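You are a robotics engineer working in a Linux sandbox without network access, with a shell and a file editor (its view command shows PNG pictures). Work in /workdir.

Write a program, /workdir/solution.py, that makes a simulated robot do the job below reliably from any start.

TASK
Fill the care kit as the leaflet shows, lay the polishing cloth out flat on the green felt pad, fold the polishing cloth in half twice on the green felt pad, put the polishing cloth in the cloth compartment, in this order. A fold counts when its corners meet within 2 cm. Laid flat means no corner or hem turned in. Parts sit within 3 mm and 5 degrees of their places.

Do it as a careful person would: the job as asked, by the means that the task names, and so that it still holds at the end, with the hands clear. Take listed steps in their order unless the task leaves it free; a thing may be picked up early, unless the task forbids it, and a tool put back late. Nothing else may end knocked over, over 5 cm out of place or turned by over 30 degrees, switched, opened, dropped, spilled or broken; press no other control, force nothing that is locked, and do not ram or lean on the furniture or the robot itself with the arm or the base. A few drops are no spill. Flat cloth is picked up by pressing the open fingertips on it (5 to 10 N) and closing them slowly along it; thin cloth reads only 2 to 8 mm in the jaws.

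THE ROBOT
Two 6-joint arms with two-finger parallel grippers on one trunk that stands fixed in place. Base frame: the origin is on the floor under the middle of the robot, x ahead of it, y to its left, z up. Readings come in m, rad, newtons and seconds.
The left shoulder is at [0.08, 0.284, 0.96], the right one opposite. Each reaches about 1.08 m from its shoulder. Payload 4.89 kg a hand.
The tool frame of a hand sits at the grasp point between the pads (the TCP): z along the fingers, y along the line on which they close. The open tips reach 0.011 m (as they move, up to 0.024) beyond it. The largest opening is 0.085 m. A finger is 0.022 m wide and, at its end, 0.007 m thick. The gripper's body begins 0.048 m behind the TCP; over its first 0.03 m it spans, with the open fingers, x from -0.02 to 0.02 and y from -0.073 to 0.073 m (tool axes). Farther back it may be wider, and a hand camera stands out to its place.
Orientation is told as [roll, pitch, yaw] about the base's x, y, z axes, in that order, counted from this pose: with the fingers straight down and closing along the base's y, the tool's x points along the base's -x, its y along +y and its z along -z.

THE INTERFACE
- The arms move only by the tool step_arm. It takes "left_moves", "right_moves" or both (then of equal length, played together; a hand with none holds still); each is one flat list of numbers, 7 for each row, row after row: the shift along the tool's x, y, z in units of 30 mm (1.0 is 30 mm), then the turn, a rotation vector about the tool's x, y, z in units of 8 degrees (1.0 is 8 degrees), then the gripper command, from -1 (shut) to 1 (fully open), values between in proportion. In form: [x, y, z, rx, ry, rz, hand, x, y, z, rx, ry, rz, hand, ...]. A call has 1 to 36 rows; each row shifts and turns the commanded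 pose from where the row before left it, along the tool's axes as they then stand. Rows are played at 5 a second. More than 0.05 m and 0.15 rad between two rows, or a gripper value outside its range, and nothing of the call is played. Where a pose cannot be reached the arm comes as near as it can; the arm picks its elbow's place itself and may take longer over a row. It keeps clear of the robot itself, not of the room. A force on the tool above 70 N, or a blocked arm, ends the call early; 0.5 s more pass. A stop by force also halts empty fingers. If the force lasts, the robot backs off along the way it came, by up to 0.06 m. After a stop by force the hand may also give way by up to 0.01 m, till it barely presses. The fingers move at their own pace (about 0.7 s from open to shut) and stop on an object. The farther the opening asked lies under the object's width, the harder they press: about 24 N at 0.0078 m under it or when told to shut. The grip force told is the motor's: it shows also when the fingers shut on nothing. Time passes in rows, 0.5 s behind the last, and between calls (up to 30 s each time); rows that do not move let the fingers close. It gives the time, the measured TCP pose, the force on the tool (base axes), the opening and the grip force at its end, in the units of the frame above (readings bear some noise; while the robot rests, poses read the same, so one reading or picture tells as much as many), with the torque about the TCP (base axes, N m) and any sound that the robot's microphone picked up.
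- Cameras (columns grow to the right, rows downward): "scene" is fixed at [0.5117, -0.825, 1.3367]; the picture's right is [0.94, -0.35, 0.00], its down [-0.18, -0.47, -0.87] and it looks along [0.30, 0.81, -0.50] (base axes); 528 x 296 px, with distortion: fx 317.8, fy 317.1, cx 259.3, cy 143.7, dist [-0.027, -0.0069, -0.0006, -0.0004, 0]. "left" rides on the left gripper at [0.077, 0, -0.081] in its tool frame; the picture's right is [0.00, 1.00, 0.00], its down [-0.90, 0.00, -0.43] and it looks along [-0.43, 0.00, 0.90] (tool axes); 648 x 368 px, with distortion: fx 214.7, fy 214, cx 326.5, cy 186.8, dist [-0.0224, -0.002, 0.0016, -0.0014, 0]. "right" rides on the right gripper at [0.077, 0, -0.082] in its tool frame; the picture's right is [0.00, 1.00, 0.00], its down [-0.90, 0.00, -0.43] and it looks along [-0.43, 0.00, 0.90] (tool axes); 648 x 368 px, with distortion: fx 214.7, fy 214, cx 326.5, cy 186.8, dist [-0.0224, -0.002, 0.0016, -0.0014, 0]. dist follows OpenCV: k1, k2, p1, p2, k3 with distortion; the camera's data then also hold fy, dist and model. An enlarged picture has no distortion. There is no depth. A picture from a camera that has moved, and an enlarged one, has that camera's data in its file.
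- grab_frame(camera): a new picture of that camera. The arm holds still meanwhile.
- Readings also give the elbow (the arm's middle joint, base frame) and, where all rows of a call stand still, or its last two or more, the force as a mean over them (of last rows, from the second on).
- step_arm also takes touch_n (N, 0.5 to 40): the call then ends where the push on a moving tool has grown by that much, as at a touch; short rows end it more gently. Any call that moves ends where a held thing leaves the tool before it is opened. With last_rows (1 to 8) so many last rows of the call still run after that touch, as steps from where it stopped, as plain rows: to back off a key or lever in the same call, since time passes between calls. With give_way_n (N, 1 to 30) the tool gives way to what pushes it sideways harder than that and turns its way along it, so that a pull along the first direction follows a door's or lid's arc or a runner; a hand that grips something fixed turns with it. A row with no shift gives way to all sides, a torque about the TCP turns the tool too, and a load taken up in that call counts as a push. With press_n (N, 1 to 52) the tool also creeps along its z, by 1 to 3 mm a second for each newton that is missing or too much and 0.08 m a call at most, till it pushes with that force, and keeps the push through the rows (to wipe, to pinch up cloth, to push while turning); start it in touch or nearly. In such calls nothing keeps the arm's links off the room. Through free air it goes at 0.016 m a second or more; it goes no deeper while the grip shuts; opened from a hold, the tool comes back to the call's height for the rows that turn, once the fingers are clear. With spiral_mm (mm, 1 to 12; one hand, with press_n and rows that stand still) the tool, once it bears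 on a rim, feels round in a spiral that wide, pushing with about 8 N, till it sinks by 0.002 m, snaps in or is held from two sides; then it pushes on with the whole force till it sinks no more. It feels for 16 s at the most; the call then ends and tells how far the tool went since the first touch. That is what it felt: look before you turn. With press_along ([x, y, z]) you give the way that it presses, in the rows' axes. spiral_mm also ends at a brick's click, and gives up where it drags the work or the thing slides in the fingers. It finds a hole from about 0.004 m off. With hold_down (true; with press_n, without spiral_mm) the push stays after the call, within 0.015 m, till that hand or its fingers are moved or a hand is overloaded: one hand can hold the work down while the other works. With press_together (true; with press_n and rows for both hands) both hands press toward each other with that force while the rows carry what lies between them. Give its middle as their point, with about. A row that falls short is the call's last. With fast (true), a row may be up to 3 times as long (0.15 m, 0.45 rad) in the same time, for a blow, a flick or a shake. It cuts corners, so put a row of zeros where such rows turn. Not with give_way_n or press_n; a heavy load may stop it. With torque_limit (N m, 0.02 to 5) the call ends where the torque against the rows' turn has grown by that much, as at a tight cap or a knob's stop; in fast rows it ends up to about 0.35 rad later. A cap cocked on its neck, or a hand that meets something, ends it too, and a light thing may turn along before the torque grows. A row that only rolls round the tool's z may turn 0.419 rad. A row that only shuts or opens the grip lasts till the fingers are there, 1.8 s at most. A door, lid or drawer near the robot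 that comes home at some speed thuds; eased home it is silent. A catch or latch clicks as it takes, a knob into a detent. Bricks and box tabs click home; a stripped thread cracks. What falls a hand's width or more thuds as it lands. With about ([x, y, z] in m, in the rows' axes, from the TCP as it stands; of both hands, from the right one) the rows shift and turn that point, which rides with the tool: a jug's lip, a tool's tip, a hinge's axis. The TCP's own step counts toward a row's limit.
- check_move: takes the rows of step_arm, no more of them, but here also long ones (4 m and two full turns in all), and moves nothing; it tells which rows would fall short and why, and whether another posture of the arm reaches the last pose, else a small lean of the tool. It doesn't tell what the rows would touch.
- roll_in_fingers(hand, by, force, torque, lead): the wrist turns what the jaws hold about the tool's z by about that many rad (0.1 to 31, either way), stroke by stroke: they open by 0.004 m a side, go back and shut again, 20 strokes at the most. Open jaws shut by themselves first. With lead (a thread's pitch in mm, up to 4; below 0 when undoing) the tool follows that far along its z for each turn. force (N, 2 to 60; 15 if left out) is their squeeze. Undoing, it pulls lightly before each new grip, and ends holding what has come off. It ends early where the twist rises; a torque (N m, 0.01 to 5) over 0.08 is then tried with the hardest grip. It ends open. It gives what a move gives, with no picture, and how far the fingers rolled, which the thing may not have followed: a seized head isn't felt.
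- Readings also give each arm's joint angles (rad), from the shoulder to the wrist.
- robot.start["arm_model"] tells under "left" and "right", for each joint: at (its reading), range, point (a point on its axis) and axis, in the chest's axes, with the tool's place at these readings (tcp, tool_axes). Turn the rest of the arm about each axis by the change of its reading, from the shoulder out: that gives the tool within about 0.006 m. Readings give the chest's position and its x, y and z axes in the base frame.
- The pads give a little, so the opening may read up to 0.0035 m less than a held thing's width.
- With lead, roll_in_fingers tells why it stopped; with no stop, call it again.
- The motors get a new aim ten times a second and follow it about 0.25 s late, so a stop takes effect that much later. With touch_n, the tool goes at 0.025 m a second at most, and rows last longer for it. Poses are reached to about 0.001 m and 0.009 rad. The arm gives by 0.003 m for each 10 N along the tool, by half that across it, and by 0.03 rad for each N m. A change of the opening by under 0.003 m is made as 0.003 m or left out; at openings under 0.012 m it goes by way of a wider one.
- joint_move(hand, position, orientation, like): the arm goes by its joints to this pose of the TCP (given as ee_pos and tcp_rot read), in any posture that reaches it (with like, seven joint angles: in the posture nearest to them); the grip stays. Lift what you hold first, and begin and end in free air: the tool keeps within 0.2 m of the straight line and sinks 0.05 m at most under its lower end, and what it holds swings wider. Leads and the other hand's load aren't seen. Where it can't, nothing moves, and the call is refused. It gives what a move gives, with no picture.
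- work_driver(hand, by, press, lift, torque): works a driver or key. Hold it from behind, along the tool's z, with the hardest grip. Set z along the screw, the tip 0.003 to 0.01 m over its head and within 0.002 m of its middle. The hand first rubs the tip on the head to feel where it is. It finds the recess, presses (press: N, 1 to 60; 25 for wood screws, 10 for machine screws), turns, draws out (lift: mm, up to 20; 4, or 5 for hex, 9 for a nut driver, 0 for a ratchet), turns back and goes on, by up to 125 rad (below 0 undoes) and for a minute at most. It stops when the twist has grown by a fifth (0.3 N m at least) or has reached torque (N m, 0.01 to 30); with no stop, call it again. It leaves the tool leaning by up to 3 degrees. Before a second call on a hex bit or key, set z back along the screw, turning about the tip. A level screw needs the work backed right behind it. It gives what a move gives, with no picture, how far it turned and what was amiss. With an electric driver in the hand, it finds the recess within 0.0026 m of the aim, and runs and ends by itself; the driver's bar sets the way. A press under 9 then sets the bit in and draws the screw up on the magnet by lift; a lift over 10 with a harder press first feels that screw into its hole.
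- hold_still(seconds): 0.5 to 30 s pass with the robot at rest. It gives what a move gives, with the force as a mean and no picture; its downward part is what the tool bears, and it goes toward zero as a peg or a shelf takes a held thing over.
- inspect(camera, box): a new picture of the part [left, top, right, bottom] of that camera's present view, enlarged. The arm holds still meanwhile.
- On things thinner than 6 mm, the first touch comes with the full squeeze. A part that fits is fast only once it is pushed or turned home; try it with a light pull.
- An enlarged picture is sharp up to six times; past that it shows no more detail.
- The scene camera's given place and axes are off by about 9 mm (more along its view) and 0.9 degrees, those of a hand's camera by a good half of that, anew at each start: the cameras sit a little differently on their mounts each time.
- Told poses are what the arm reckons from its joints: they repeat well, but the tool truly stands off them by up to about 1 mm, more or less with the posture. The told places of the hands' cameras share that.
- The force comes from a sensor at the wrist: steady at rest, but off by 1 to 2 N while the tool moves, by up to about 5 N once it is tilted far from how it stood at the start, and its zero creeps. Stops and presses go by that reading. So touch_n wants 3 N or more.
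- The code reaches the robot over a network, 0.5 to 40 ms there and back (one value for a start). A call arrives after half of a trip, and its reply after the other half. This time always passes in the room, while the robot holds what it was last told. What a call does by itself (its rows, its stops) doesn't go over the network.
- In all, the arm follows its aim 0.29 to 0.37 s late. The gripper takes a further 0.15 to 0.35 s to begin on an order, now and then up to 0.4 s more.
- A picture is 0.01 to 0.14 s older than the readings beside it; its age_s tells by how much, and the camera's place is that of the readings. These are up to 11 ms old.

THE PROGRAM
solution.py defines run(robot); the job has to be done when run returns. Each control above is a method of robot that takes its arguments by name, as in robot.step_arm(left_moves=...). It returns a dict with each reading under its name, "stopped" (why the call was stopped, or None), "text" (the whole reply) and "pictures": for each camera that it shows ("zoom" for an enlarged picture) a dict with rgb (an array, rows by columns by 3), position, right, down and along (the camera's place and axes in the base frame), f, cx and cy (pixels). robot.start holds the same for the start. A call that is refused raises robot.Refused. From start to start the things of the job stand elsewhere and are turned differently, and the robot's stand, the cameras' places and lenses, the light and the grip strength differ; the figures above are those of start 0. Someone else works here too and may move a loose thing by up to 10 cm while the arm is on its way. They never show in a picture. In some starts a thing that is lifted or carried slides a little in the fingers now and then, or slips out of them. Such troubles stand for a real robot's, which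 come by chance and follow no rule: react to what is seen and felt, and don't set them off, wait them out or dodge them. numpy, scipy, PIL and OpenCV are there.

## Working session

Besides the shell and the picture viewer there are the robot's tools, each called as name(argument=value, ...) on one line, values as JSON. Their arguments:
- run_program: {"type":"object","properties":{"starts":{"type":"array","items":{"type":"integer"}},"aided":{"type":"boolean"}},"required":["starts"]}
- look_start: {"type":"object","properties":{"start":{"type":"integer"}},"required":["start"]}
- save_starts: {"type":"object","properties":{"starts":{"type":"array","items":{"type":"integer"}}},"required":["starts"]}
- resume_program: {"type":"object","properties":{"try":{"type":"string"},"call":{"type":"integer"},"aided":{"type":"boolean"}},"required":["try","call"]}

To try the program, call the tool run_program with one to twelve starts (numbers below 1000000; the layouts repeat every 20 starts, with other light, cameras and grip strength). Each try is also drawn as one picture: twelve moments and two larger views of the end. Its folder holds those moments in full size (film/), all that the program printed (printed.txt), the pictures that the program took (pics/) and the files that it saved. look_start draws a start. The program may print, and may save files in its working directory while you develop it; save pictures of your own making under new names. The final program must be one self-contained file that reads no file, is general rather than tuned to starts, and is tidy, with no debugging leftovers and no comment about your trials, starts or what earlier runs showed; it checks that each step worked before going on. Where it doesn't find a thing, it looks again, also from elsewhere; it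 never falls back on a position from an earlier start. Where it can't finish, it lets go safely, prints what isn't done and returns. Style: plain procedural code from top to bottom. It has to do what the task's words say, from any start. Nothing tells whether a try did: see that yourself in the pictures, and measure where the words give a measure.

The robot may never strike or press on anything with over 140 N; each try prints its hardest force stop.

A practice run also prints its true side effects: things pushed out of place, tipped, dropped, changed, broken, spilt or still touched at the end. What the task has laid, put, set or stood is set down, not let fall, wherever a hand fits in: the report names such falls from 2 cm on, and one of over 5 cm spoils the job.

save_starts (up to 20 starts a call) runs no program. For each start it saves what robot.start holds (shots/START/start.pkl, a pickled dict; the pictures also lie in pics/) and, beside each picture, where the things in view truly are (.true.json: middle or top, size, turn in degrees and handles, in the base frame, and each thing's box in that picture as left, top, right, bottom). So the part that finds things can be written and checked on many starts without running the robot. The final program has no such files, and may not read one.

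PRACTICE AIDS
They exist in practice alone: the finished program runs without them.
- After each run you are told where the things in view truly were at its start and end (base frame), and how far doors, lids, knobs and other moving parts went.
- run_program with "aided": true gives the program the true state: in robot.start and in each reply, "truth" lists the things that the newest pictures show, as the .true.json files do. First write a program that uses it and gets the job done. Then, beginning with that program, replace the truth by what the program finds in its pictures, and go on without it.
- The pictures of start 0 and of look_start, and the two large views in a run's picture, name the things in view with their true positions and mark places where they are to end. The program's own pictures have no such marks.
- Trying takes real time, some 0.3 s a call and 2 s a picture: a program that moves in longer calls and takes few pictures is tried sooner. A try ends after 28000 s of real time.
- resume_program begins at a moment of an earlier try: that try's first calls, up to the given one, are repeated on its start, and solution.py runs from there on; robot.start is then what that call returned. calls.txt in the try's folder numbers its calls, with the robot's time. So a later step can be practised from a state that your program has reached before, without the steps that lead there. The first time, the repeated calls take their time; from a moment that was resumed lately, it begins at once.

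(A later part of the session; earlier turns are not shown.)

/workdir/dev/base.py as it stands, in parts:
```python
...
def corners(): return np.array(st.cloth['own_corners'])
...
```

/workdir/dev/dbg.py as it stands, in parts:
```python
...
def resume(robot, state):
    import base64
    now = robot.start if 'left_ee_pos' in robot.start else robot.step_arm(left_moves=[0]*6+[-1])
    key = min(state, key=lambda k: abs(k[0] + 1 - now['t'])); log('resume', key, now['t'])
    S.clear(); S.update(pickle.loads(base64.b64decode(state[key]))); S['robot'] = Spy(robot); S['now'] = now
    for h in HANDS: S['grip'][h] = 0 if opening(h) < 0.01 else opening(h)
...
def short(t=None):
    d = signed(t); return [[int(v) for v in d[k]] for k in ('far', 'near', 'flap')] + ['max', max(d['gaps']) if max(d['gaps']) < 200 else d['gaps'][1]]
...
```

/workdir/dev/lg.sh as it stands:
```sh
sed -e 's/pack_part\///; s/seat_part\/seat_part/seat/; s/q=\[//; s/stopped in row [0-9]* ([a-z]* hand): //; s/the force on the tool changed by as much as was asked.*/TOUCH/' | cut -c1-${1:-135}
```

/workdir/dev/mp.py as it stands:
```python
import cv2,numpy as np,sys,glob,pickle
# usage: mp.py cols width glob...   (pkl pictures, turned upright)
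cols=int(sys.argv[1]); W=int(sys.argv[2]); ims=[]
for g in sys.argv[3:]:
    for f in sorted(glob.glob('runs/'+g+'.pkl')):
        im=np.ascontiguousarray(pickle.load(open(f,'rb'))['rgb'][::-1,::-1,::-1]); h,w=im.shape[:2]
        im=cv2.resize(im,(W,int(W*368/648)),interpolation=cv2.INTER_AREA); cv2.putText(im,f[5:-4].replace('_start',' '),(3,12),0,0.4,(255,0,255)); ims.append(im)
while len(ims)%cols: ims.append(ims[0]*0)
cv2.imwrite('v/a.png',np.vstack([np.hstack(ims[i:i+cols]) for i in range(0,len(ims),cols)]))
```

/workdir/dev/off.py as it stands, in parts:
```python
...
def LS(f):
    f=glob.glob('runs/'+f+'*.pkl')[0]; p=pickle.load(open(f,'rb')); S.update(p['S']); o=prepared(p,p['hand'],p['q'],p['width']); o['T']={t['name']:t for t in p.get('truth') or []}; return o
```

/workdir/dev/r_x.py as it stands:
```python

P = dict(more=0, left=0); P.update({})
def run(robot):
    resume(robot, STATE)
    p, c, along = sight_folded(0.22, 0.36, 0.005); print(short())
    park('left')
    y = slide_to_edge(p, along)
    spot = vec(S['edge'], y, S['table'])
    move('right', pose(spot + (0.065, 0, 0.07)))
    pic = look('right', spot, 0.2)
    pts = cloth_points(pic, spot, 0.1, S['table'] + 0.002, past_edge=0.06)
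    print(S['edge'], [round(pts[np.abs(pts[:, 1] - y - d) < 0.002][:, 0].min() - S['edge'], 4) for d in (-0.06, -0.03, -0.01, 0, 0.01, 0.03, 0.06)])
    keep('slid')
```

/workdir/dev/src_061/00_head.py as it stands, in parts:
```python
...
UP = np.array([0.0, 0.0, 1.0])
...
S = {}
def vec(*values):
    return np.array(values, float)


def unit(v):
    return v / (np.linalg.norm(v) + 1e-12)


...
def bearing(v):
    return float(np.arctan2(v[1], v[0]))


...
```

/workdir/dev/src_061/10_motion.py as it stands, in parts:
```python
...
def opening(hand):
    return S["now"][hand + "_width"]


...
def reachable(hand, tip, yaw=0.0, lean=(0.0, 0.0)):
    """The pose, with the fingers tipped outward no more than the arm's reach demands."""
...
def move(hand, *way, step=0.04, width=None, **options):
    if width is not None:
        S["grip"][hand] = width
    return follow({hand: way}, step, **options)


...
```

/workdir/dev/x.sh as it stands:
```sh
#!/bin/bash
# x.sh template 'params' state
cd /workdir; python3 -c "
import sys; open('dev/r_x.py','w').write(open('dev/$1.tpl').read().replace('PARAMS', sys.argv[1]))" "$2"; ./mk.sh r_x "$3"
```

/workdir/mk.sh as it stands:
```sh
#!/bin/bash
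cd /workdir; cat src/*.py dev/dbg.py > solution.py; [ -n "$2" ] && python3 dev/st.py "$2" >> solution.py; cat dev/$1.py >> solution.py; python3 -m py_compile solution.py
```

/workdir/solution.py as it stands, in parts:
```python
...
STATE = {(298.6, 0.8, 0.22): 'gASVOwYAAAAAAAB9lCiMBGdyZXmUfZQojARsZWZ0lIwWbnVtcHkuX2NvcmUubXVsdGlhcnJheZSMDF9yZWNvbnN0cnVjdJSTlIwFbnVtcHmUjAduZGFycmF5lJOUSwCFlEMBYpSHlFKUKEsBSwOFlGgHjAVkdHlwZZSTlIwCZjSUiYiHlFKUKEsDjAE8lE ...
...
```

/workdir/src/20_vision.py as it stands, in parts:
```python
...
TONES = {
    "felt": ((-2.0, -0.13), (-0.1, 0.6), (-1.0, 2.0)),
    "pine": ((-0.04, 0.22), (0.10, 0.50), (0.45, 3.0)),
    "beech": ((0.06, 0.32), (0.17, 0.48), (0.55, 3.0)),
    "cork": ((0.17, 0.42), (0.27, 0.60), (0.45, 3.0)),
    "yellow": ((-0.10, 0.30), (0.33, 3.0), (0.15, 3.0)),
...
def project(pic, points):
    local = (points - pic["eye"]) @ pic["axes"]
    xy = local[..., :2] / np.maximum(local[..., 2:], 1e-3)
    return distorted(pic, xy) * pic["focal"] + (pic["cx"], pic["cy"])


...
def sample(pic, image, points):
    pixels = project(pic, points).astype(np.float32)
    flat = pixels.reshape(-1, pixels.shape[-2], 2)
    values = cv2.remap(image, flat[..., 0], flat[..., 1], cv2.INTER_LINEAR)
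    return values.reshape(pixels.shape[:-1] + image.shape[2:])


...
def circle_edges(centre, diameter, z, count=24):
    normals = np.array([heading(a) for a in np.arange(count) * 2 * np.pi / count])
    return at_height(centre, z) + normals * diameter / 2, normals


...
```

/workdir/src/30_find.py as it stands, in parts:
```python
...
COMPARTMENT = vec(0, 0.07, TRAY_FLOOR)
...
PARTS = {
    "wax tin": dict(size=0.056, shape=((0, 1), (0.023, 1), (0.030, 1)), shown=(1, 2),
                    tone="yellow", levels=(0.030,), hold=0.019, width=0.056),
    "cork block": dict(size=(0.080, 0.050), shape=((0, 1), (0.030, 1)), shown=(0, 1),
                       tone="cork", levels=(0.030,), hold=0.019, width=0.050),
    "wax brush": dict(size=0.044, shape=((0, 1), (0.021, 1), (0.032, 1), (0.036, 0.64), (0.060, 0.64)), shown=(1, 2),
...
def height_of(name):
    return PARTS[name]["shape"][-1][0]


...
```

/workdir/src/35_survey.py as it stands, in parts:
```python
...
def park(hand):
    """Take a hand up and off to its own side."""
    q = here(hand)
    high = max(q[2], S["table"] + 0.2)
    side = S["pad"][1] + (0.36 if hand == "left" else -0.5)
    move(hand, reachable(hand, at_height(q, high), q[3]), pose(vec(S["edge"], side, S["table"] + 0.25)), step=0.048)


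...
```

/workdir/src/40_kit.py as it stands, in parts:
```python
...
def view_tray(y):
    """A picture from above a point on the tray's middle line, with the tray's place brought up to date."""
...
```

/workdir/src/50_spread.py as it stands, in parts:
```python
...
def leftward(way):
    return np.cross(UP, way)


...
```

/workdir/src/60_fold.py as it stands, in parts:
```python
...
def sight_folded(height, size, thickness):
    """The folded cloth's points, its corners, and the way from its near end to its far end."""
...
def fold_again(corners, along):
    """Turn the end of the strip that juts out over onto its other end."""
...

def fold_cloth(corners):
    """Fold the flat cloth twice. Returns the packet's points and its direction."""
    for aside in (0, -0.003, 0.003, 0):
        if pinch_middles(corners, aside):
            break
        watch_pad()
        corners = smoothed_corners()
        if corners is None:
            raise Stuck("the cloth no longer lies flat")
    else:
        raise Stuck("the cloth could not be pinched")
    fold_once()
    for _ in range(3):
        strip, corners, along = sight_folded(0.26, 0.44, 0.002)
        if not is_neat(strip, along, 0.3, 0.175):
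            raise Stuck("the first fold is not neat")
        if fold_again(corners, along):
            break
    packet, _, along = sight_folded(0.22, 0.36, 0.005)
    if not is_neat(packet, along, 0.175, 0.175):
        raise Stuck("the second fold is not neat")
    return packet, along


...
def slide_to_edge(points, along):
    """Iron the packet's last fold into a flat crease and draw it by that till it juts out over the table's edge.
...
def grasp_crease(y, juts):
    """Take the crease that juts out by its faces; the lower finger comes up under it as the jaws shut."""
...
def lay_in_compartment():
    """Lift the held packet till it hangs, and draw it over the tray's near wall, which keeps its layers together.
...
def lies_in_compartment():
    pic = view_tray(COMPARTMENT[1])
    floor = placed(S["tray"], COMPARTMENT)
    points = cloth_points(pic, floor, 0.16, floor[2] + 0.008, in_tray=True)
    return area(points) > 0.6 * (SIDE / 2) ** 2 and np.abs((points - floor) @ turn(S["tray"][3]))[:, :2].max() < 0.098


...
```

```bash
cd /workdir; python3 dev/mp.py 2 700 '078_start105/03[3-6]*'; sed -n 225,250p runs/078_start105/log.txt | dev/lg.sh 200
```

```text
STATE strip 163
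   = strip True [0.268, 0.151] 0.97 [[-1, 5, 2], [-6, -2, 5], [-288, -6, -20], 'max', 8]
#164 t=287.6 grasp_hem/follow_hem l 0.6016, 0.1602, 0.7376, -1.5967, 1.0969, -0.0914] F=[-2.8, 2.0, 0.7] w=0.0569  
#164 t=287.6 grasp_hem/follow_hem r 0.6017, 0.061, 0.7369, 1.8464, 1.0177, 0.5188] F=[1.2, 0.2, 1.5] w=0.0562  
#165 t=291.2 grasp_hem/follow_hem l 0.5834, 0.1604, 0.7479, -1.6029, 1.1018, -0.0898] F=[-2.1, 2.9, 1.4] w=0.0023  
#165 t=291.2 grasp_hem/follow_hem r 0.5839, 0.0591, 0.7476, 1.8471, 1.0124, 0.5137] F=[3.4, 0.3, 0.2] w=0.002  
   = hem True [0.0023, 0.002]
#166 t=294.8 arch/follow_hem l 0.7379, 0.1633, 0.811, -1.5334, -0.1498, -0.1021] F=[-0.3, 0.5, 0.1] w=0.0023  
#166 t=294.8 arch/follow_hem r 0.7405, 0.0625, 0.8116, 1.575, -0.1522, 0.397] F=[0.1, -0.2, -2.1] w=0.002  
#167 PIC 034_far_hem left
   cloth ([[0.853, 0.19, 0.746], [0.854, 0.185, 0.744], [0.737, 0.181, 0.811], [0.742, 0.175, 0.836]], 0.836, 0.32) [5, 26, 133, 135, 144, 145]
#168 t=296.7 arch/follow_hem l 0.8188, 0.1642, 0.7609, -1.543, 0.0018, -0.099] F=[-0.9, 0.5, 0.8] w=0.0023  
#168 t=296.7 arch/follow_hem r 0.825, 0.0639, 0.7606, 1.598, -0.0156, 0.3997] F=[0.5, -0.5, -1.5] w=0.002  
#169 t=300.1 fold_again/follow_hem l 0.8498, 0.1671, 0.7886, -1.5341, 0.0017, -0.1] F=[0.3, -0.2, 0.1] w=0.0304  
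#169 t=300.1 fold_again/follow_hem r 0.8556, 0.0652, 0.7875, 1.599, -0.0114, 0.4048] F=[1.0, -0.6, -1.7] w=0.03  
#170 t=301.3 fold_again/follow_hem l 0.8166, 0.2046, 0.8708, -1.5429, 0.0048, -0.1009] F=[-0.2, -0.2, -0.2] w=0.0304  
#170 t=301.3 fold_again/follow_hem r 0.826, 0.0249, 0.8718, 1.608, -0.0101, 0.3979] F=[1.1, 0.3, -1.7] w=0.03  
#171 t=305.8 sight_folded/park r 0.5932, -0.3836, 0.99, 0.0, -0.003, -0.006] F=[0.1, 0.7, -0.5] w=0.03  
#172 t=308.8 sight_folded/look_down l 0.7727, 0.1296, 0.9595, 0.002, 0.004, -0.004] F=[0.2, 0.5, 0.6] w=0.0  
#173 PIC 035_look_down left
   cloth ([[0.853, 0.189, 0.744], [0.854, 0.185, 0.744], [0.843, 0.18, 0.759], [0.862, 0.181, 0.746]], 0.759, 0.27) [4, 9, 12, 19, 20, 23]
   corners [[0.859, 0.181], [0.71, 0.183], [0.713, 0.042], [0.858, 0.041]] blunt 0.023 area 0.254
STATE packet 173
   = packet True [0.152, 0.15] 0.959 [[-1, 4, 0], [19, 1, -13], [-1, -6, 8], 'max', 23]
#174 t=311.7 stow_cloth/park l 0.593, 0.4751, 0.9896, -0.0, -0.002, 0.001] F=[-0.2, -0.1, 0.7] w=0.0  
#175 t=314.9 view_tray/look_down r 0.8735, -0.1976, 0.9296, 0.0, 0.0, 0.005] F=[-0.8, 0.9, -0.9] w=0.0  
```

View /workdir/v/a.png

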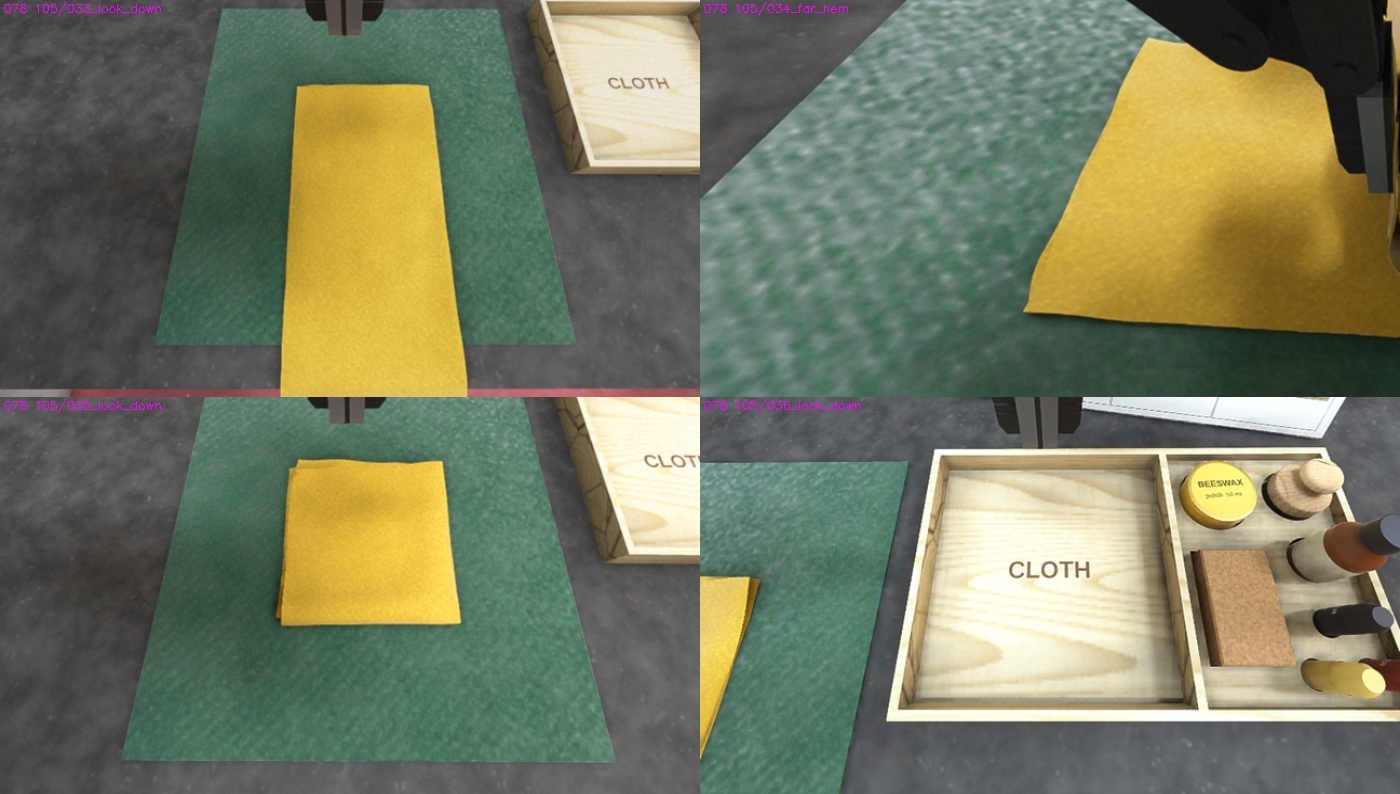

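```bash
cd /workdir; python3 - <<'E'
p='src/60_fold.py'; s=open(p).read()
s=s.replace('''def fold_cloth(corners):''','''def sweep_corners(corner, along):
    """Pass the shut fingertips low over the place where the cloth's corners meet, to lay down any that stands up."""
    out = unit(2 * along + leftward(along))
    way = [reachable("left", corner + ahead * out + height * UP, bearing(out))
           for ahead, height in ((-0.045, 0.05), (-0.045, 0.012), (-0.03, 0.0085), (0.022, 0.0075), (0.03, 0.05))]
    move("left", way[0], step=0.048, width=0)
    move("left", *way[1:], step=0.012)


def fold_cloth(corners):''')
open(p,'w').write(s)
E
cat > dev/x8.tpl <<'E'

P = dict(); P.update(PARAMS)
exec(open('/workdir/dev/r_full.py').read().split('_run = run')[0]) if 0 else None
def run(robot):
    resume(robot, STATE)
    p, c, along = sight_folded(0.22, 0.36, 0.005); print(short())
    sweep_corners(c[0], along)
    p, c, along = sight_folded(0.22, 0.36, 0.005); print(short())
    park('left'); view_tray(COMPARTMENT[1])
    y, juts = slide_to_edge(p, along); print('juts', juts, short())
    if grasp_crease(y, juts):
        print(opening('right')); lay_in_compartment(); print(lies_in_compartment(), short())
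E
dev/x.sh x8 '{}' 078_start105/packet.state
```

```text
(no output)
```

resume_program(try="078_start105", call=173, aided=true)

```text
start 105: the program ran to its end; ended at 376 s after 35 calls; force stops 0; side effects: none; picture: runs/084_start105/film.png
truly, at the start (base frame, m): cork block middle [0.66, -0.166, 0.755], turned 94.0 degrees; wax tin middle [0.7, -0.092, 0.756], turned -87.0 degrees; wax brush middle [0.716, -0.259, 0.77], turned -115.0 degrees; oil bottle middle [0.668, -0.332, 0.786], turned 10.0 degrees; yellow wax stick middle [0.65, -0.481, 0.771], turned 3.0 degrees; red wax stick middle [0.663, -0.244, 0.771], turned 84.0 degrees; black wax stick middle [0.647, -0.393, 0.771], turned 97.0 degrees; polishing cloth middle [0.795, 0.476, 0.756], its own corners [[0.686, 0.485, 0.741], [0.709, 0.412, 0.75], [0.871, 0.496, 0.741], [0.841, 0.581, 0.741]], 29% lying open; green felt pad top [0.795, 0.115, 0.743], turned -90.0 degrees; cloth compartment top [0.862, -0.2, 0.746], turned -90.0 degrees
truly, at the end (base frame, m): cork block middle [0.831, -0.336, 0.761], turned 90.0 degrees; wax tin middle [0.921, -0.338, 0.762], turned -87.0 degrees; wax brush middle [0.921, -0.403, 0.776], turned -115.0 degrees; oil bottle middle [0.864, -0.403, 0.792], turned 10.0 degrees; yellow wax stick middle [0.785, -0.38, 0.777], turned 3.0 degrees; red wax stick middle [0.786, -0.418, 0.777], turned 84.0 degrees; black wax stick middle [0.82, -0.399, 0.777], turned 97.0 degrees; polishing cloth middle [0.865, -0.203, 0.749], its own corners [[0.788, -0.137, 0.747], [0.792, -0.139, 0.752], [0.804, -0.134, 0.747], [0.789, -0.14, 0.747]], 26% lying open; green felt pad top [0.795, 0.115, 0.743], turned -90.0 degrees; cloth compartment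 top [0.862, -0.197, 0.746], turned -90.0 degrees; care kit tray middle [0.862, -0.267, 0.757], turned -90.0 degrees; leaflet middle [1.122, -0.275, 0.873], turned -100.0 degrees
[[-1, 4, 0], [19, 1, -13], [-1, -6, 8], 'max', 23]
[[-1, 4, 0], [11, -4, -7], [3, -4, 6], 'max', 14]
juts 0.016000000000000014 [[-1, 4, 0], [11, -6, -8], [0, -4, 6], 'max', 15]
0.0039
True [[-4, 2, -5], [-15, -6, 0], [6, 1, -2], 'max', 16]
```

```bash
cd /workdir
python3 - <<'E'
p='src/60_fold.py'; s=open(p).read()
s=s.replace('''        if fold_again(corners, along):
            break
''','''        if fold_again(corners, along):
            break
    park("right")
    sweep_corners(corners[0], along)
''')
open(p,'w').write(s)
E
for s in 104 109; do grep -n -B6 -A3 "pick_part.*as was asked" runs/078_start$s/log.txt | cut -c1-330; echo; done; ls -d runs/*start51; grep -n -B12 -A12 "left the tool" runs/*_start51/log.txt | cut -c1-260 | head -60
```

```text
43-   spot {'wax tin': 317, 'wax brush': 3, 'oil bottle': 1, 'red wax stick': 2, 'yellow wax stick': 2, 'black wax stick': 4}
44-   plan {'turn': 0.0, 'along': 0.0, 'width': 0.056, 'lean': 0.0, 'end': 0.698, 'start': 0.698, 'open': 0.076, 'room': 0.003}
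45-#35 t=50.5 pack_part/pick_part r q=[0.6754, -0.1075, 0.8557, 0.695, 0.0004, -0.0114] F=[-0.3, -0.7, 0.3] w=0.0768  
46-#36 PIC 015_pick_part right
47-   fit wax tin [0.6741, -0.106, 0.7393, 0.0] 0.48 err [14.1, 318.0] [0.66, -0.424, 0.756]
48-#37 t=51.7 pack_part/pick_part r q=[0.6737, -0.106, 0.7772, 0.695, -0.0032, 0.0038] F=[0.1, 0.1, 1.0] w=0.0768  
49:#38 t=53.4 pack_part/pick_part r q=[0.675, -0.1062, 0.7587, 0.693, -0.0013, 0.0015] F=[0.1, -0.2, 0.3] w=0.0768 stopped in row 5 (right hand): the force on the tool changed by as much as was asked; the  
50-#39 t=54.6 fill_kit/rise r q=[0.6743, -0.1059, 0.858, 0.702, 0.0002, 0.0028] F=[0.3, 0.3, -0.3] w=0.0768  
51-#40 t=56.4 fill_kit/sight_tray r q=[0.7119, -0.2719, 0.9793, -0.0022, -0.098, 0.0052] F=[0.1, 0.1, -0.6] w=0.0768  
52-#41 PIC 016_sight_tray right

58-   spot {'wax tin': 2, 'cork block': 1, 'wax brush': 2, 'oil bottle': 2, 'red wax stick': 2, 'yellow wax stick': 5, 'black wax stick': 2}
59-   plan {'turn': 0.0, 'along': 0.0, 'width': 0.056, 'lean': 0.0, 'end': 0.698, 'start': 0.698, 'open': 0.076, 'room': 0.003}
60-#45 t=64.7 pack_part/pick_part r q=[0.6506, -0.1908, 0.8571, 0.696, -0.0006, -0.007] F=[-0.6, -1.1, -0.2] w=0.0766  
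61-#46 PIC 020_pick_part right
62-   fit wax tin [0.6529, -0.1904, 0.7395, 0.0] 0.78 err [-0.1, -0.4] [0.653, -0.19, 0.756]
63-#47 t=66.2 pack_part/pick_part r q=[0.6532, -0.1899, 0.7775, 0.705, -0.0013, 0.0015] F=[-0.5, -0.4, 0.4] w=0.0766  
64:#48 t=68.0 pack_part/pick_part r q=[0.6527, -0.1905, 0.762, 0.695, -0.0003, -0.0028] F=[-0.3, -0.9, 1.6] w=0.0769 stopped in row 5 (right hand): the force on the tool changed by as much as was asked; the  
65-#49 t=70.1 fill_kit/rise r q=[0.6526, -0.1899, 0.8566, 0.695, -0.0013, 0.0015] F=[-0.4, -0.7, -0.4] w=0.0766  
66-#50 t=72.0 fill_kit/sight_tray r q=[0.7116, -0.3217, 0.9789, 0.0018, -0.098, 0.0038] F=[-0.1, -0.4, -0.8] w=0.0766  
67-#51 PIC 021_sight_tray right

runs/034_start51
44-#35 t=49.4 pack_part/seat_part r q=[0.9199, -0.2402, 0.7615, -0.691, 0.0, 0.0] F=[-0.1, -0.4, 1.0] w=0.0558 stopped in row 9 (right hand): the force on the tool changed by as much as was asked; the  
45-#36 t=50.6 pack_part/set_grip r q=[0.9199, -0.2402, 0.7615, -0.691, 0.0, 0.0] F=[-0.1, -0.5, 0.3] w=0.0615  
46-#37 t=51.9 fill_kit/rise r q=[0.9194, -0.2403, 0.8593, -0.691, 0.0015, -0.0013] F=[-0.4, 0.1, -0.3] w=0.0615  
47-   plan {'turn': 0.0, 'along': 0.022, 'width': 0.05, 'lean': 0.0, 'end': 0.0, 'start': 0.209, 'open': 0.07, 'room': 0.001}
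48-#38 t=54.0 pack_part/pick_part r q=[0.7064, -0.063, 0.8596, 0.208, 0.0047, 0.002] F=[0.0, 0.0, -0.2] w=0.0704  
49-#39 PIC 013_pick_part right
50-   fit cork block [0.6859, -0.0678, 0.7414, 0.1675] 0.84 err [-1.1, 0.2] [0.687, -0.068, 0.755]
51-#40 t=55.3 pack_part/pick_part r q=[0.7075, -0.0643, 0.781, 0.162, -0.0046, -0.0028] F=[0.1, 0.2, 0.4] w=0.0704  
52-#41 t=57.0 pack_part/pick_part r q=[0.708, -0.0633, 0.7571, 0.171, 0.0011, 0.0053] F=[-0.7, -0.2, 0.8] w=0.0704  
53-#42 t=57.9 pick_part/settle r q=[0.7073, -0.0646, 0.7569, 0.171, -0.0046, -0.0028] F=[-0.5, 0.1, 0.7] w=0.0704  
54-#43 t=58.7 pick_part/settle r q=[0.7081, -0.0638, 0.7579, 0.162, 0.0053, -0.0012] F=[0.0, -0.3, 0.5] w=0.0704  
55-#44 t=61.0 pick_part/set_grip r q=[0.7083, -0.0638, 0.7579, 0.164, 0.0033, -0.0015] F=[0.0, -0.2, 0.5] w=0.05  
56:#45 t=62.8 pack_part/carry_part r q=[0.7082, -0.0644, 0.8518, 0.164, 0.0072, -0.0008] F=[-0.4, 0.0, 0.2] w=0.0122 stopped in row 6 (right hand): the held thing left the tool; the commanded pose is now the 
57-#46 t=64.7 pack_part/set_grip r q=[0.7082, -0.0642, 0.8522, 0.164, 0.0072, -0.0008] F=[-0.1, 0.0, 0.3] w=0.0551  
58-#47 t=65.5 fill_kit/rise r q=[0.7081, -0.0642, 0.8589, 0.164, 0.0062, -0.001] F=[-0.6, -0.4, 0.2] w=0.0551  
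59-#48 t=66.8 fill_kit/overview r q=[0.7105, -0.0901, 0.9616, -0.002, -0.201, 0.0004] F=[0.3, 0.3, -1.2] w=0.0  
60-#49 PIC 014_overview right
61-#50 t=68.9 fill_kit/overview r q=[0.7127, -0.3893, 0.9611, -0.0003, -0.202, 0.003] F=[-0.2, 0.8, -0.8] w=0.0  
62-#51 PIC 015_overview right
63-   spot {'cork block': 3, 'wax brush': 1, 'oil bottle': 2, 'red wax stick': 1, 'yellow wax stick': 1, 'black wax stick': 2}
64-   plan {'turn': 1.571, 'along': 0.0, 'width': 0.08, 'lean': -0.0, 'end': -3.142, 'start': -2.932, 'open': 0.085, 'room': 0.005}
65-#52 t=73.2 pack_part/pick_part r q=[0.6851, -0.0696, 0.8585, -1.358, 0.0055, -0.0019] F=[-0.1, -0.6, 0.4] w=0.0853  
66-#53 PIC 016_pick_part right
67-   fit cork block [0.6855, -0.0671, 0.7414, 0.1717] 0.86 err [-0.5, -0.1] [0.686, -0.067, 0.755]
68-#54 t=74.7 pack_part/pick_part r q=[0.6856, -0.0675, 0.7729, -1.401, -0.0044, 0.0023] F=[-0.4, -0.2, 0.1] w=0.0853  
```

```bash
cd /workdir; sed -n 25,82p runs/078_start109/log.txt | cut -c1-210; echo; sed -n 38,66p runs/078_start104/log.txt | cut -c1-210
```

```text
#20 t=28.6 fill_kit/overview r q=[0.7131, -0.2399, 0.958, -0.0047, -0.201, -0.002] F=[-1.0, -0.7, -0.1] w=0.0  
#21 PIC 010_overview right
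   spot {'wax tin': 123, 'wax brush': 3, 'oil bottle': 2, 'red wax stick': 0, 'yellow wax stick': 3, 'black wax stick': 2}
   plan {'turn': 0.0, 'along': 0.0, 'width': 0.056, 'lean': 0.0, 'end': 0.698, 'start': 0.698, 'open': 0.076, 'room': 0.003}
#22 t=32.7 pack_part/pick_part r q=[0.6918, -0.3083, 0.8584, 0.703, 0.0026, -0.0031] F=[0.2, -0.2, 0.5] w=0.0766  
#23 PIC 011_pick_part right
   fit wax tin [0.6696, -0.309, 0.7395, 0.0] 0.36 err [16.6, -119.0] [0.653, -0.19, 0.756]
   plan {'turn': 0.0, 'along': 0.0, 'width': 0.056, 'lean': 0.0, 'end': 0.698, 'start': 0.698, 'open': 0.076, 'room': 0.003}
#24 t=34.1 pack_part/pick_part r q=[0.6694, -0.3089, 0.8571, 0.702, -0.0035, 0.001] F=[-0.1, -1.2, -0.3] w=0.0766  
#25 PIC 012_pick_part right
   fit wax tin [0.6666, -0.3094, 0.7395, 0.0] 0.36 err [13.6, -119.4] [0.653, -0.19, 0.756]
#26 t=35.4 pack_part/pick_part r q=[0.6674, -0.3087, 0.7776, 0.693, 0.0031, 0.0026] F=[-0.8, -1.4, 0.6] w=0.0766  
#27 t=37.1 pack_part/pick_part r q=[0.666, -0.3094, 0.7539, 0.7, -0.0023, -0.0019] F=[-0.8, -0.6, 0.0] w=0.0766  
#28 t=39.4 pick_part/set_grip r q=[0.6665, -0.3094, 0.755, 0.698, -0.0015, -0.0013] F=[-0.5, -0.8, 2.4] w=0.0505  
#29 t=40.8 pick_part/set_grip r q=[0.6666, -0.3093, 0.7537, 0.698, -0.0015, -0.0013] F=[-0.1, -1.3, -0.5] w=0.0759  
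#30 t=42.1 fill_kit/rise r q=[0.6662, -0.3097, 0.8578, 0.698, 0.0013, -0.0015] F=[-0.3, -1.4, -0.9] w=0.0759  
#31 t=43.9 fill_kit/sight_tray r q=[0.7121, -0.3213, 0.9795, -0.0038, -0.103, -0.0026] F=[-0.7, -0.3, -0.7] w=0.0759  
#32 PIC 013_sight_tray right
#33 t=46.0 fill_kit/overview r q=[0.7112, -0.2409, 0.9594, 0.0048, -0.197, 0.001] F=[-0.7, -0.5, -0.3] w=0.0  
#34 PIC 014_overview right
#35 t=49.0 fill_kit/overview r q=[0.7123, -0.5405, 0.9594, 0.004, -0.202, -0.0008] F=[-0.8, -0.6, -0.6] w=0.0  
#36 PIC 015_overview right
   spot {'wax tin': 114, 'wax brush': 2, 'oil bottle': 3, 'red wax stick': 1, 'yellow wax stick': 3, 'black wax stick': 3}
   plan {'turn': 0.0, 'along': 0.0, 'width': 0.056, 'lean': 0.0, 'end': 0.698, 'start': 0.698, 'open': 0.076, 'room': 0.003}
#37 t=52.9 pack_part/pick_part r q=[0.6785, -0.3008, 0.8573, 0.695, -0.0015, -0.0013] F=[-0.6, -0.9, -0.4] w=0.0759  
#38 PIC 016_pick_part right
   fit wax tin [0.6752, -0.3021, 0.7395, 0.0] 0.32 err [22.2, -112.1] [0.653, -0.19, 0.756]
#39 t=55.8 fill_kit/sight_tray r q=[0.7122, -0.3234, 0.9796, -0.0031, -0.102, 0.0023] F=[-0.3, -0.1, 0.0] w=0.0759  
#40 PIC 017_sight_tray right
#41 t=58.5 fill_kit/overview r q=[0.7715, -0.182, 0.9598, 0.1798, -0.1948, -0.0023] F=[-0.5, -1.0, -0.7] w=0.0  
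#42 PIC 018_overview right
#43 t=60.8 fill_kit/overview r q=[0.772, -0.4822, 0.9586, 0.1788, -0.2013, 0.0057] F=[-0.7, 0.0, -1.0] w=0.0  
#44 PIC 019_overview right
   spot {'wax tin': 2, 'cork block': 1, 'wax brush': 2, 'oil bottle': 2, 'red wax stick': 2, 'yellow wax stick': 5, 'black wax stick': 2}
   plan {'turn': 0.0, 'along': 0.0, 'width': 0.056, 'lean': 0.0, 'end': 0.698, 'start': 0.698, 'open': 0.076, 'room': 0.003}
#45 t=64.7 pack_part/pick_part r q=[0.6506, -0.1908, 0.8571, 0.696, -0.0006, -0.007] F=[-0.6, -1.1, -0.2] w=0.0766  
#46 PIC 020_pick_part right
   fit wax tin [0.6529, -0.1904, 0.7395, 0.0] 0.78 err [-0.1, -0.4] [0.653, -0.19, 0.756]
#47 t=66.2 pack_part/pick_part r q=[0.6532, -0.1899, 0.7775, 0.705, -0.0013, 0.0015] F=[-0.5, -0.4, 0.4] w=0.0766  
#48 t=68.0 pack_part/pick_part r q=[0.6527, -0.1905, 0.762, 0.695, -0.0003, -0.0028] F=[-0.3, -0.9, 1.6] w=0.0769 stopped in row 5 (right hand): the force on the tool changed by as much as was asked; the  
#49 t=70.1 fill_kit/rise r q=[0.6526, -0.1899, 0.8566, 0.695, -0.0013, 0.0015] F=[-0.4, -0.7, -0.4] w=0.0766  
#50 t=72.0 fill_kit/sight_tray r q=[0.7116, -0.3217, 0.9789, 0.0018, -0.098, 0.0038] F=[-0.1, -0.4, -0.8] w=0.0766  
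#51 PIC 021_sight_tray right
#52 t=74.2 fill_kit/overview r q=[0.7721, -0.302, 0.9597, -0.1788, -0.2013, -0.0057] F=[-1.1, -0.7, -0.3] w=0.0  
#53 PIC 022_overview right
#54 t=76.3 fill_kit/overview r q=[0.7715, -0.6015, 0.9592, -0.1799, -0.2013, 0.0055] F=[-0.6, -0.4, -0.4] w=0.0  
#55 PIC 023_overview right
   spot {'wax tin': 3, 'cork block': 3, 'wax brush': 2, 'oil bottle': 5, 'red wax stick': 2, 'yellow wax stick': 2, 'black wax stick': 5}
   plan {'turn': 0.0, 'along': 0.0, 'width': 0.056, 'lean': 0.0, 'end': -0.698, 'start': -0.698, 'open': 0.076, 'room': 0.003}
#56 t=80.9 pack_part/pick_part r q=[0.6459, -0.237, 0.8563, -0.702, 0.0031, -0.0026] F=[-0.2, -0.4, -0.5] w=0.0766  
#57 PIC 024_pick_part right
   fit wax tin [0.6483, -0.2373, 0.7395, 0.0] 0.94 err [2.3, -2.3] [0.646, -0.235, 0.756]
#58 t=82.3 pack_part/pick_part r q=[0.6481, -0.2378, 0.7772, -0.691, -0.0013, -0.0015] F=[-0.5, -0.5, -0.2] w=0.0766  
#59 t=83.9 pack_part/pick_part r q=[0.6485, -0.2371, 0.7543, -0.702, 0.0, 0.0] F=[-0.5, -0.9, 0.1] w=0.0766  
#60 t=86.2 pick_part/set_grip r q=[0.6485, -0.2371, 0.7544, -0.7, 0.0, 0.0] F=[-0.6, -0.8, 0.4] w=0.0554  
#61 t=87.8 pack_part/carry_part r q=[0.6484, -0.2373, 0.8258, -0.7, 0.0, 0.0] F=[-0.4, -0.3, -1.7] w=0.0554  
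#62 t=90.7 pack_part/carry_part r q=[0.919, -0.3925, 0.8256, -0.7, -0.0013, -0.0015] F=[-0.4, -0.4, -1.3] w=0.0554  
#63 PIC 025_pack_part right

#30 PIC 012_sight_tray right
#31 t=44.4 fill_kit/overview r q=[0.7125, -0.1916, 0.9599, 0.0046, -0.199, 0.003] F=[-0.2, -0.4, 0.6] w=0.0  
#32 PIC 013_overview right
#33 t=46.4 fill_kit/overview r q=[0.7118, -0.4918, 0.9593, 0.0046, -0.197, 0.003] F=[0.1, 0.9, 0.5] w=0.0  
#34 PIC 014_overview right
   spot {'wax tin': 317, 'wax brush': 3, 'oil bottle': 1, 'red wax stick': 2, 'yellow wax stick': 2, 'black wax stick': 4}
   plan {'turn': 0.0, 'along': 0.0, 'width': 0.056, 'lean': 0.0, 'end': 0.698, 'start': 0.698, 'open': 0.076, 'room': 0.003}
#35 t=50.5 pack_part/pick_part r q=[0.6754, -0.1075, 0.8557, 0.695, 0.0004, -0.0114] F=[-0.3, -0.7, 0.3] w=0.0768  
#36 PIC 015_pick_part right
   fit wax tin [0.6741, -0.106, 0.7393, 0.0] 0.48 err [14.1, 318.0] [0.66, -0.424, 0.756]
#37 t=51.7 pack_part/pick_part r q=[0.6737, -0.106, 0.7772, 0.695, -0.0032, 0.0038] F=[0.1, 0.1, 1.0] w=0.0768  
#38 t=53.4 pack_part/pick_part r q=[0.675, -0.1062, 0.7587, 0.693, -0.0013, 0.0015] F=[0.1, -0.2, 0.3] w=0.0768 stopped in row 5 (right hand): the force on the tool changed by as much as was asked; the  
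#39 t=54.6 fill_kit/rise r q=[0.6743, -0.1059, 0.858, 0.702, 0.0002, 0.0028] F=[0.3, 0.3, -0.3] w=0.0768  
#40 t=56.4 fill_kit/sight_tray r q=[0.7119, -0.2719, 0.9793, -0.0022, -0.098, 0.0052] F=[0.1, 0.1, -0.6] w=0.0768  
#41 PIC 016_sight_tray right
#42 t=58.7 fill_kit/overview r q=[0.7716, -0.1317, 0.9584, 0.1787, -0.1997, -0.003] F=[-0.8, 0.1, 0.8] w=0.0  
#43 PIC 017_overview right
#44 t=60.8 fill_kit/overview r q=[0.7726, -0.4324, 0.96, 0.1785, -0.2, -0.001] F=[-0.2, 0.3, 0.0] w=0.0  
#45 PIC 018_overview right
   spot {'wax tin': 4, 'cork block': 3, 'wax brush': 1, 'oil bottle': 2, 'red wax stick': 2, 'yellow wax stick': 0, 'black wax stick': 3}
   plan {'turn': 0.0, 'along': 0.0, 'width': 0.056, 'lean': 0.0, 'end': 0.698, 'start': 0.698, 'open': 0.076, 'room': 0.003}
#46 t=64.5 pack_part/pick_part r q=[0.6564, -0.4252, 0.8576, 0.702, 0.0009, 0.0021] F=[0.1, 0.0, 0.8] w=0.0768  
#47 PIC 019_pick_part right
   fit wax tin [0.6596, -0.4237, 0.7393, 0.0] 0.89 err [-0.4, 0.3] [0.66, -0.424, 0.756]
#48 t=65.9 pack_part/pick_part r q=[0.6598, -0.4237, 0.7766, 0.702, -0.0019, 0.0023] F=[0.2, 0.0, 0.6] w=0.0768  
#49 t=67.5 pack_part/pick_part r q=[0.6592, -0.4244, 0.7542, 0.693, -0.0007, -0.007] F=[-0.1, 0.3, 0.6] w=0.0768  
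#50 t=69.7 pick_part/set_grip r q=[0.6592, -0.4244, 0.7544, 0.693, -0.0013, -0.0063] F=[0.2, 0.2, 0.6] w=0.0548  
#51 t=71.0 pack_part/carry_part r q=[0.6596, -0.4245, 0.8027, 0.693, -0.0013, -0.0063] F=[-0.1, -0.3, -0.3] w=0.0548  
#52 t=73.6 pack_part/carry_part r q=[0.9197, -0.3418, 0.8016, 0.693, 0.0015, 0.0013] F=[-0.4, -0.4, -0.3] w=0.0548  
```

```bash
cd /workdir
cat > dev/tone.py <<'E'
exec(open('dev/off.py').read())
rows=[]
for d in sorted(glob.glob('runs/0[3-9]*_start*')):
    fs=sorted(glob.glob(d+'/*_overview.pkl'))[:2]
    if not fs: continue
    for f in fs:
        try: p=LS(f[5:-4])
        except Exception as e: continue
        o={}
        for n,off in (('wax tin',0.022),('cork block',0.012)):
            t=p['T'].get(n)
            if not t: continue
            pts=circle_edges(t['centre'],2*off,0.77,24)[0]
            if sample(p,p['free'],pts[None]).mean()<0.9: continue
            v=sample(p,p['tones'],pts[None])[0]; rgb=sample(p,p['rgb'],pts[None])[0]
            o[n]=(np.median(v,0).round(2),np.median(rgb,0).astype(int))
        if len(o)==2 or f==fs[0]: print(d[5:], *[f'{n[:4]} {a} {b}' for n,(a,b) in o.items()], S['grey']['right'].round())
E
python3 dev/tone.py | awk '!s[$1]++' | sed 's/  */ /g'
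```

```text
034_start40 wax [0.11 0.88 1.06] [228 209 85] cork [0.24 0.35 0.81] [177 141 104] [83. 85. 89.]
034_start51 wax [0.04 0.45 0.95] [231 231 156] cork [0.22 0.32 0.79] [196 161 125] [87. 91. 96.]
061_start60 wax [0.12 0.89 1.07] [214 192 80] cork [0.24 0.36 0.82] [162 129 93] [74. 75. 79.]
061_start61 wax [0.09 0.81 1.04] [223 205 91] cork [0.24 0.36 0.81] [174 139 99] [76. 77. 79.]
061_start62 wax [0.08 0.59 0.85] [255 254 145] cork [0.22 0.32 0.8 ] [242 192 144] [107. 107. 111.]
061_start63 wax [0.06 0.73 0.97] [238 223 104] cork [0.23 0.34 0.82] [202 160 116] [88. 88. 90.]
061_start64 wax [0.08 0.69 1.02] [238 223 113] cork [0.23 0.33 0.86] [203 163 120] [87. 88. 91.]
061_start65 wax [0.05 0.66 0.92] [242 230 125] cork [0.22 0.33 0.77] [205 165 124] [90. 91. 96.]
061_start66 wax [0.08 0.77 0.97] [252 234 103] cork [0.23 0.35 0.78] [207 161 112] [94. 93. 93.]
061_start67 wax [0.08 0.79 1.02] [255 240 112] cork [0.23 0.34 0.79] [201 164 120] [90. 92. 96.]
061_start68 wax [0.08 0.66 0.9 ] [253 249 126] cork [0.22 0.32 0.75] [215 180 134] [106. 112. 116.]
061_start69 wax [0.08 0.67 0.92] [248 235 121] cork [0.22 0.33 0.8 ] [217 171 125] [107. 106. 108.]
061_start70 wax [0.05 0.65 0.87] [216 204 98] cork [0.23 0.34 0.74] [187 146 104] [96. 96. 96.]
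061_start71 wax [0.08 0.54 0.96] [255 252 152] cork [0.23 0.33 0.81] [217 172 128] [ 98. 100. 105.]
062_start80 wax [0.1 0.84 1.02] [230 212 83] cork [0.24 0.34 0.82] [183 147 107] [78. 80. 82.]
062_start83 wax [0.08 0.69 0.91] [253 250 118] cork [0.22 0.33 0.86] [239 190 138] [108. 108. 110.]
078_start101 wax [0.05 0.6 0.92] [244 241 135] cork [0.22 0.33 0.79] [213 175 132] [ 94. 98. 103.]
078_start102 wax [0.1 0.82 1.05] [243 214 91] cork [0.23 0.35 0.81] [190 146 103] [81. 79. 81.]
078_start104 wax [0.08 0.66 0.94] [255 254 132] cork [0.23 0.33 0.87] [237 191 140] [88. 89. 92.]
078_start105 wax [0.08 0.64 0.9 ] [255 254 134] cork [0.23 0.34 0.77] [223 180 131] [102. 104. 106.]
078_start106 wax [0.08 0.79 1.07] [255 240 105] cork [0.23 0.35 0.85] [202 160 109] [91. 91. 89.]
078_start109 wax [0.08 0.76 0.95] [255 237 109] cork [0.23 0.35 0.79] [216 170 120] [96. 96. 97.]
078_start111 wax [0.08 0.65 1.08] [226 221 120] cork [0.23 0.34 0.82] [172 143 106] [79. 82. 86.]
078_start112 wax [0.13 0.96 1.05] [243 224 86] cork [0.23 0.34 0.78] [184 153 113] [80. 84. 88.]
```

```bash
cd /workdir; cat > dev/tone2.py <<'E'
exec(open('dev/off.py').read())
from collections import defaultdict
V=defaultdict(list)
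for f in sorted(glob.glob('runs/0[3-9]*_start*/*_overview.pkl')+glob.glob('runs/0[67]*_start*/*_pick_part.pkl')):
    try: p=LS(f[5:-4])
    except Exception as e: continue
    for n in PARTS:
        t=p['T'].get(n)
        if not t or n in S['packed']: continue
        c=vec(*t['centre']); foot=c[2]-height_of(n)/2
        z={'wax tin':0.03,'cork block':0.03,'wax brush':0.028,'oil bottle':0.058}.get(n,0.035)
        pts=circle_edges(c,{'wax tin':0.044,'cork block':0.02,'wax brush':0.036,'oil bottle':0.02}.get(n,0.006),foot+z,12)[0]
        px=project(p,pts)
        if sample(p,p['free'],pts[None]).mean()<0.99: continue
        V[n].append(np.median(sample(p,p['tones'],pts[None])[0],0))
for n,v in V.items():
    v=np.array(v); print(n,len(v),TONES[PARTS[n]['tone']]); print(np.percentile(v,[2,10,50,90,98],axis=0).T.round(2))
E
python3 dev/tone2.py
```

```text
wax tin 82 ((-0.1, 0.3), (0.33, 3.0), (0.15, 3.0))
[[0.02 0.05 0.08 0.15 0.16]
 [0.14 0.15 0.68 0.95 0.99]
 [0.85 0.91 1.02 1.11 1.17]]
cork block 105 ((0.17, 0.42), (0.27, 0.6), (0.45, 3.0))
[[0.2  0.21 0.23 0.26 0.27]
 [0.31 0.31 0.34 0.37 0.38]
 [0.7  0.75 0.82 0.91 1.03]]
wax brush 100 ((0.06, 0.32), (0.17, 0.48), (0.55, 3.0))
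[[0.1  0.13 0.17 0.19 0.19]
 [0.22 0.23 0.26 0.29 0.29]
 [0.62 0.7  0.89 0.98 1.07]]
oil bottle 113 ((0.28, 1.0), (0.33, 2.0), (-0.3, 0.8))
[[ 0.24  0.32  0.52  0.56  0.59]
 [ 0.13  0.28  0.5   0.62  0.67]
 [-0.09 -0.02  0.19  0.37  0.42]]
red wax stick 148 ((0.5, 2.0), (-0.02, 0.4), (-0.2, 2.0))
[[ 0.59  0.62  0.98  1.03  1.07]
 [ 0.04  0.08  0.23  0.28  0.31]
 [-0.02  0.1   0.33  0.66  0.82]]
yellow wax stick 135 ((-0.1, 0.3), (0.33, 3.0), (0.15, 3.0))
[[0.08 0.09 0.18 0.21 0.23]
 [0.25 0.47 0.69 0.72 0.73]
 [0.36 0.49 0.69 0.95 1.09]]
black wax stick 155 ((-0.2, 0.25), (-0.2, 0.28), (-4.0, -0.55))
[[-0.04 -0.03  0.06  0.13  0.16]
 [-0.05 -0.04  0.04  0.07  0.11]
 [-1.03 -0.99 -0.83 -0.07  0.2 ]]
```

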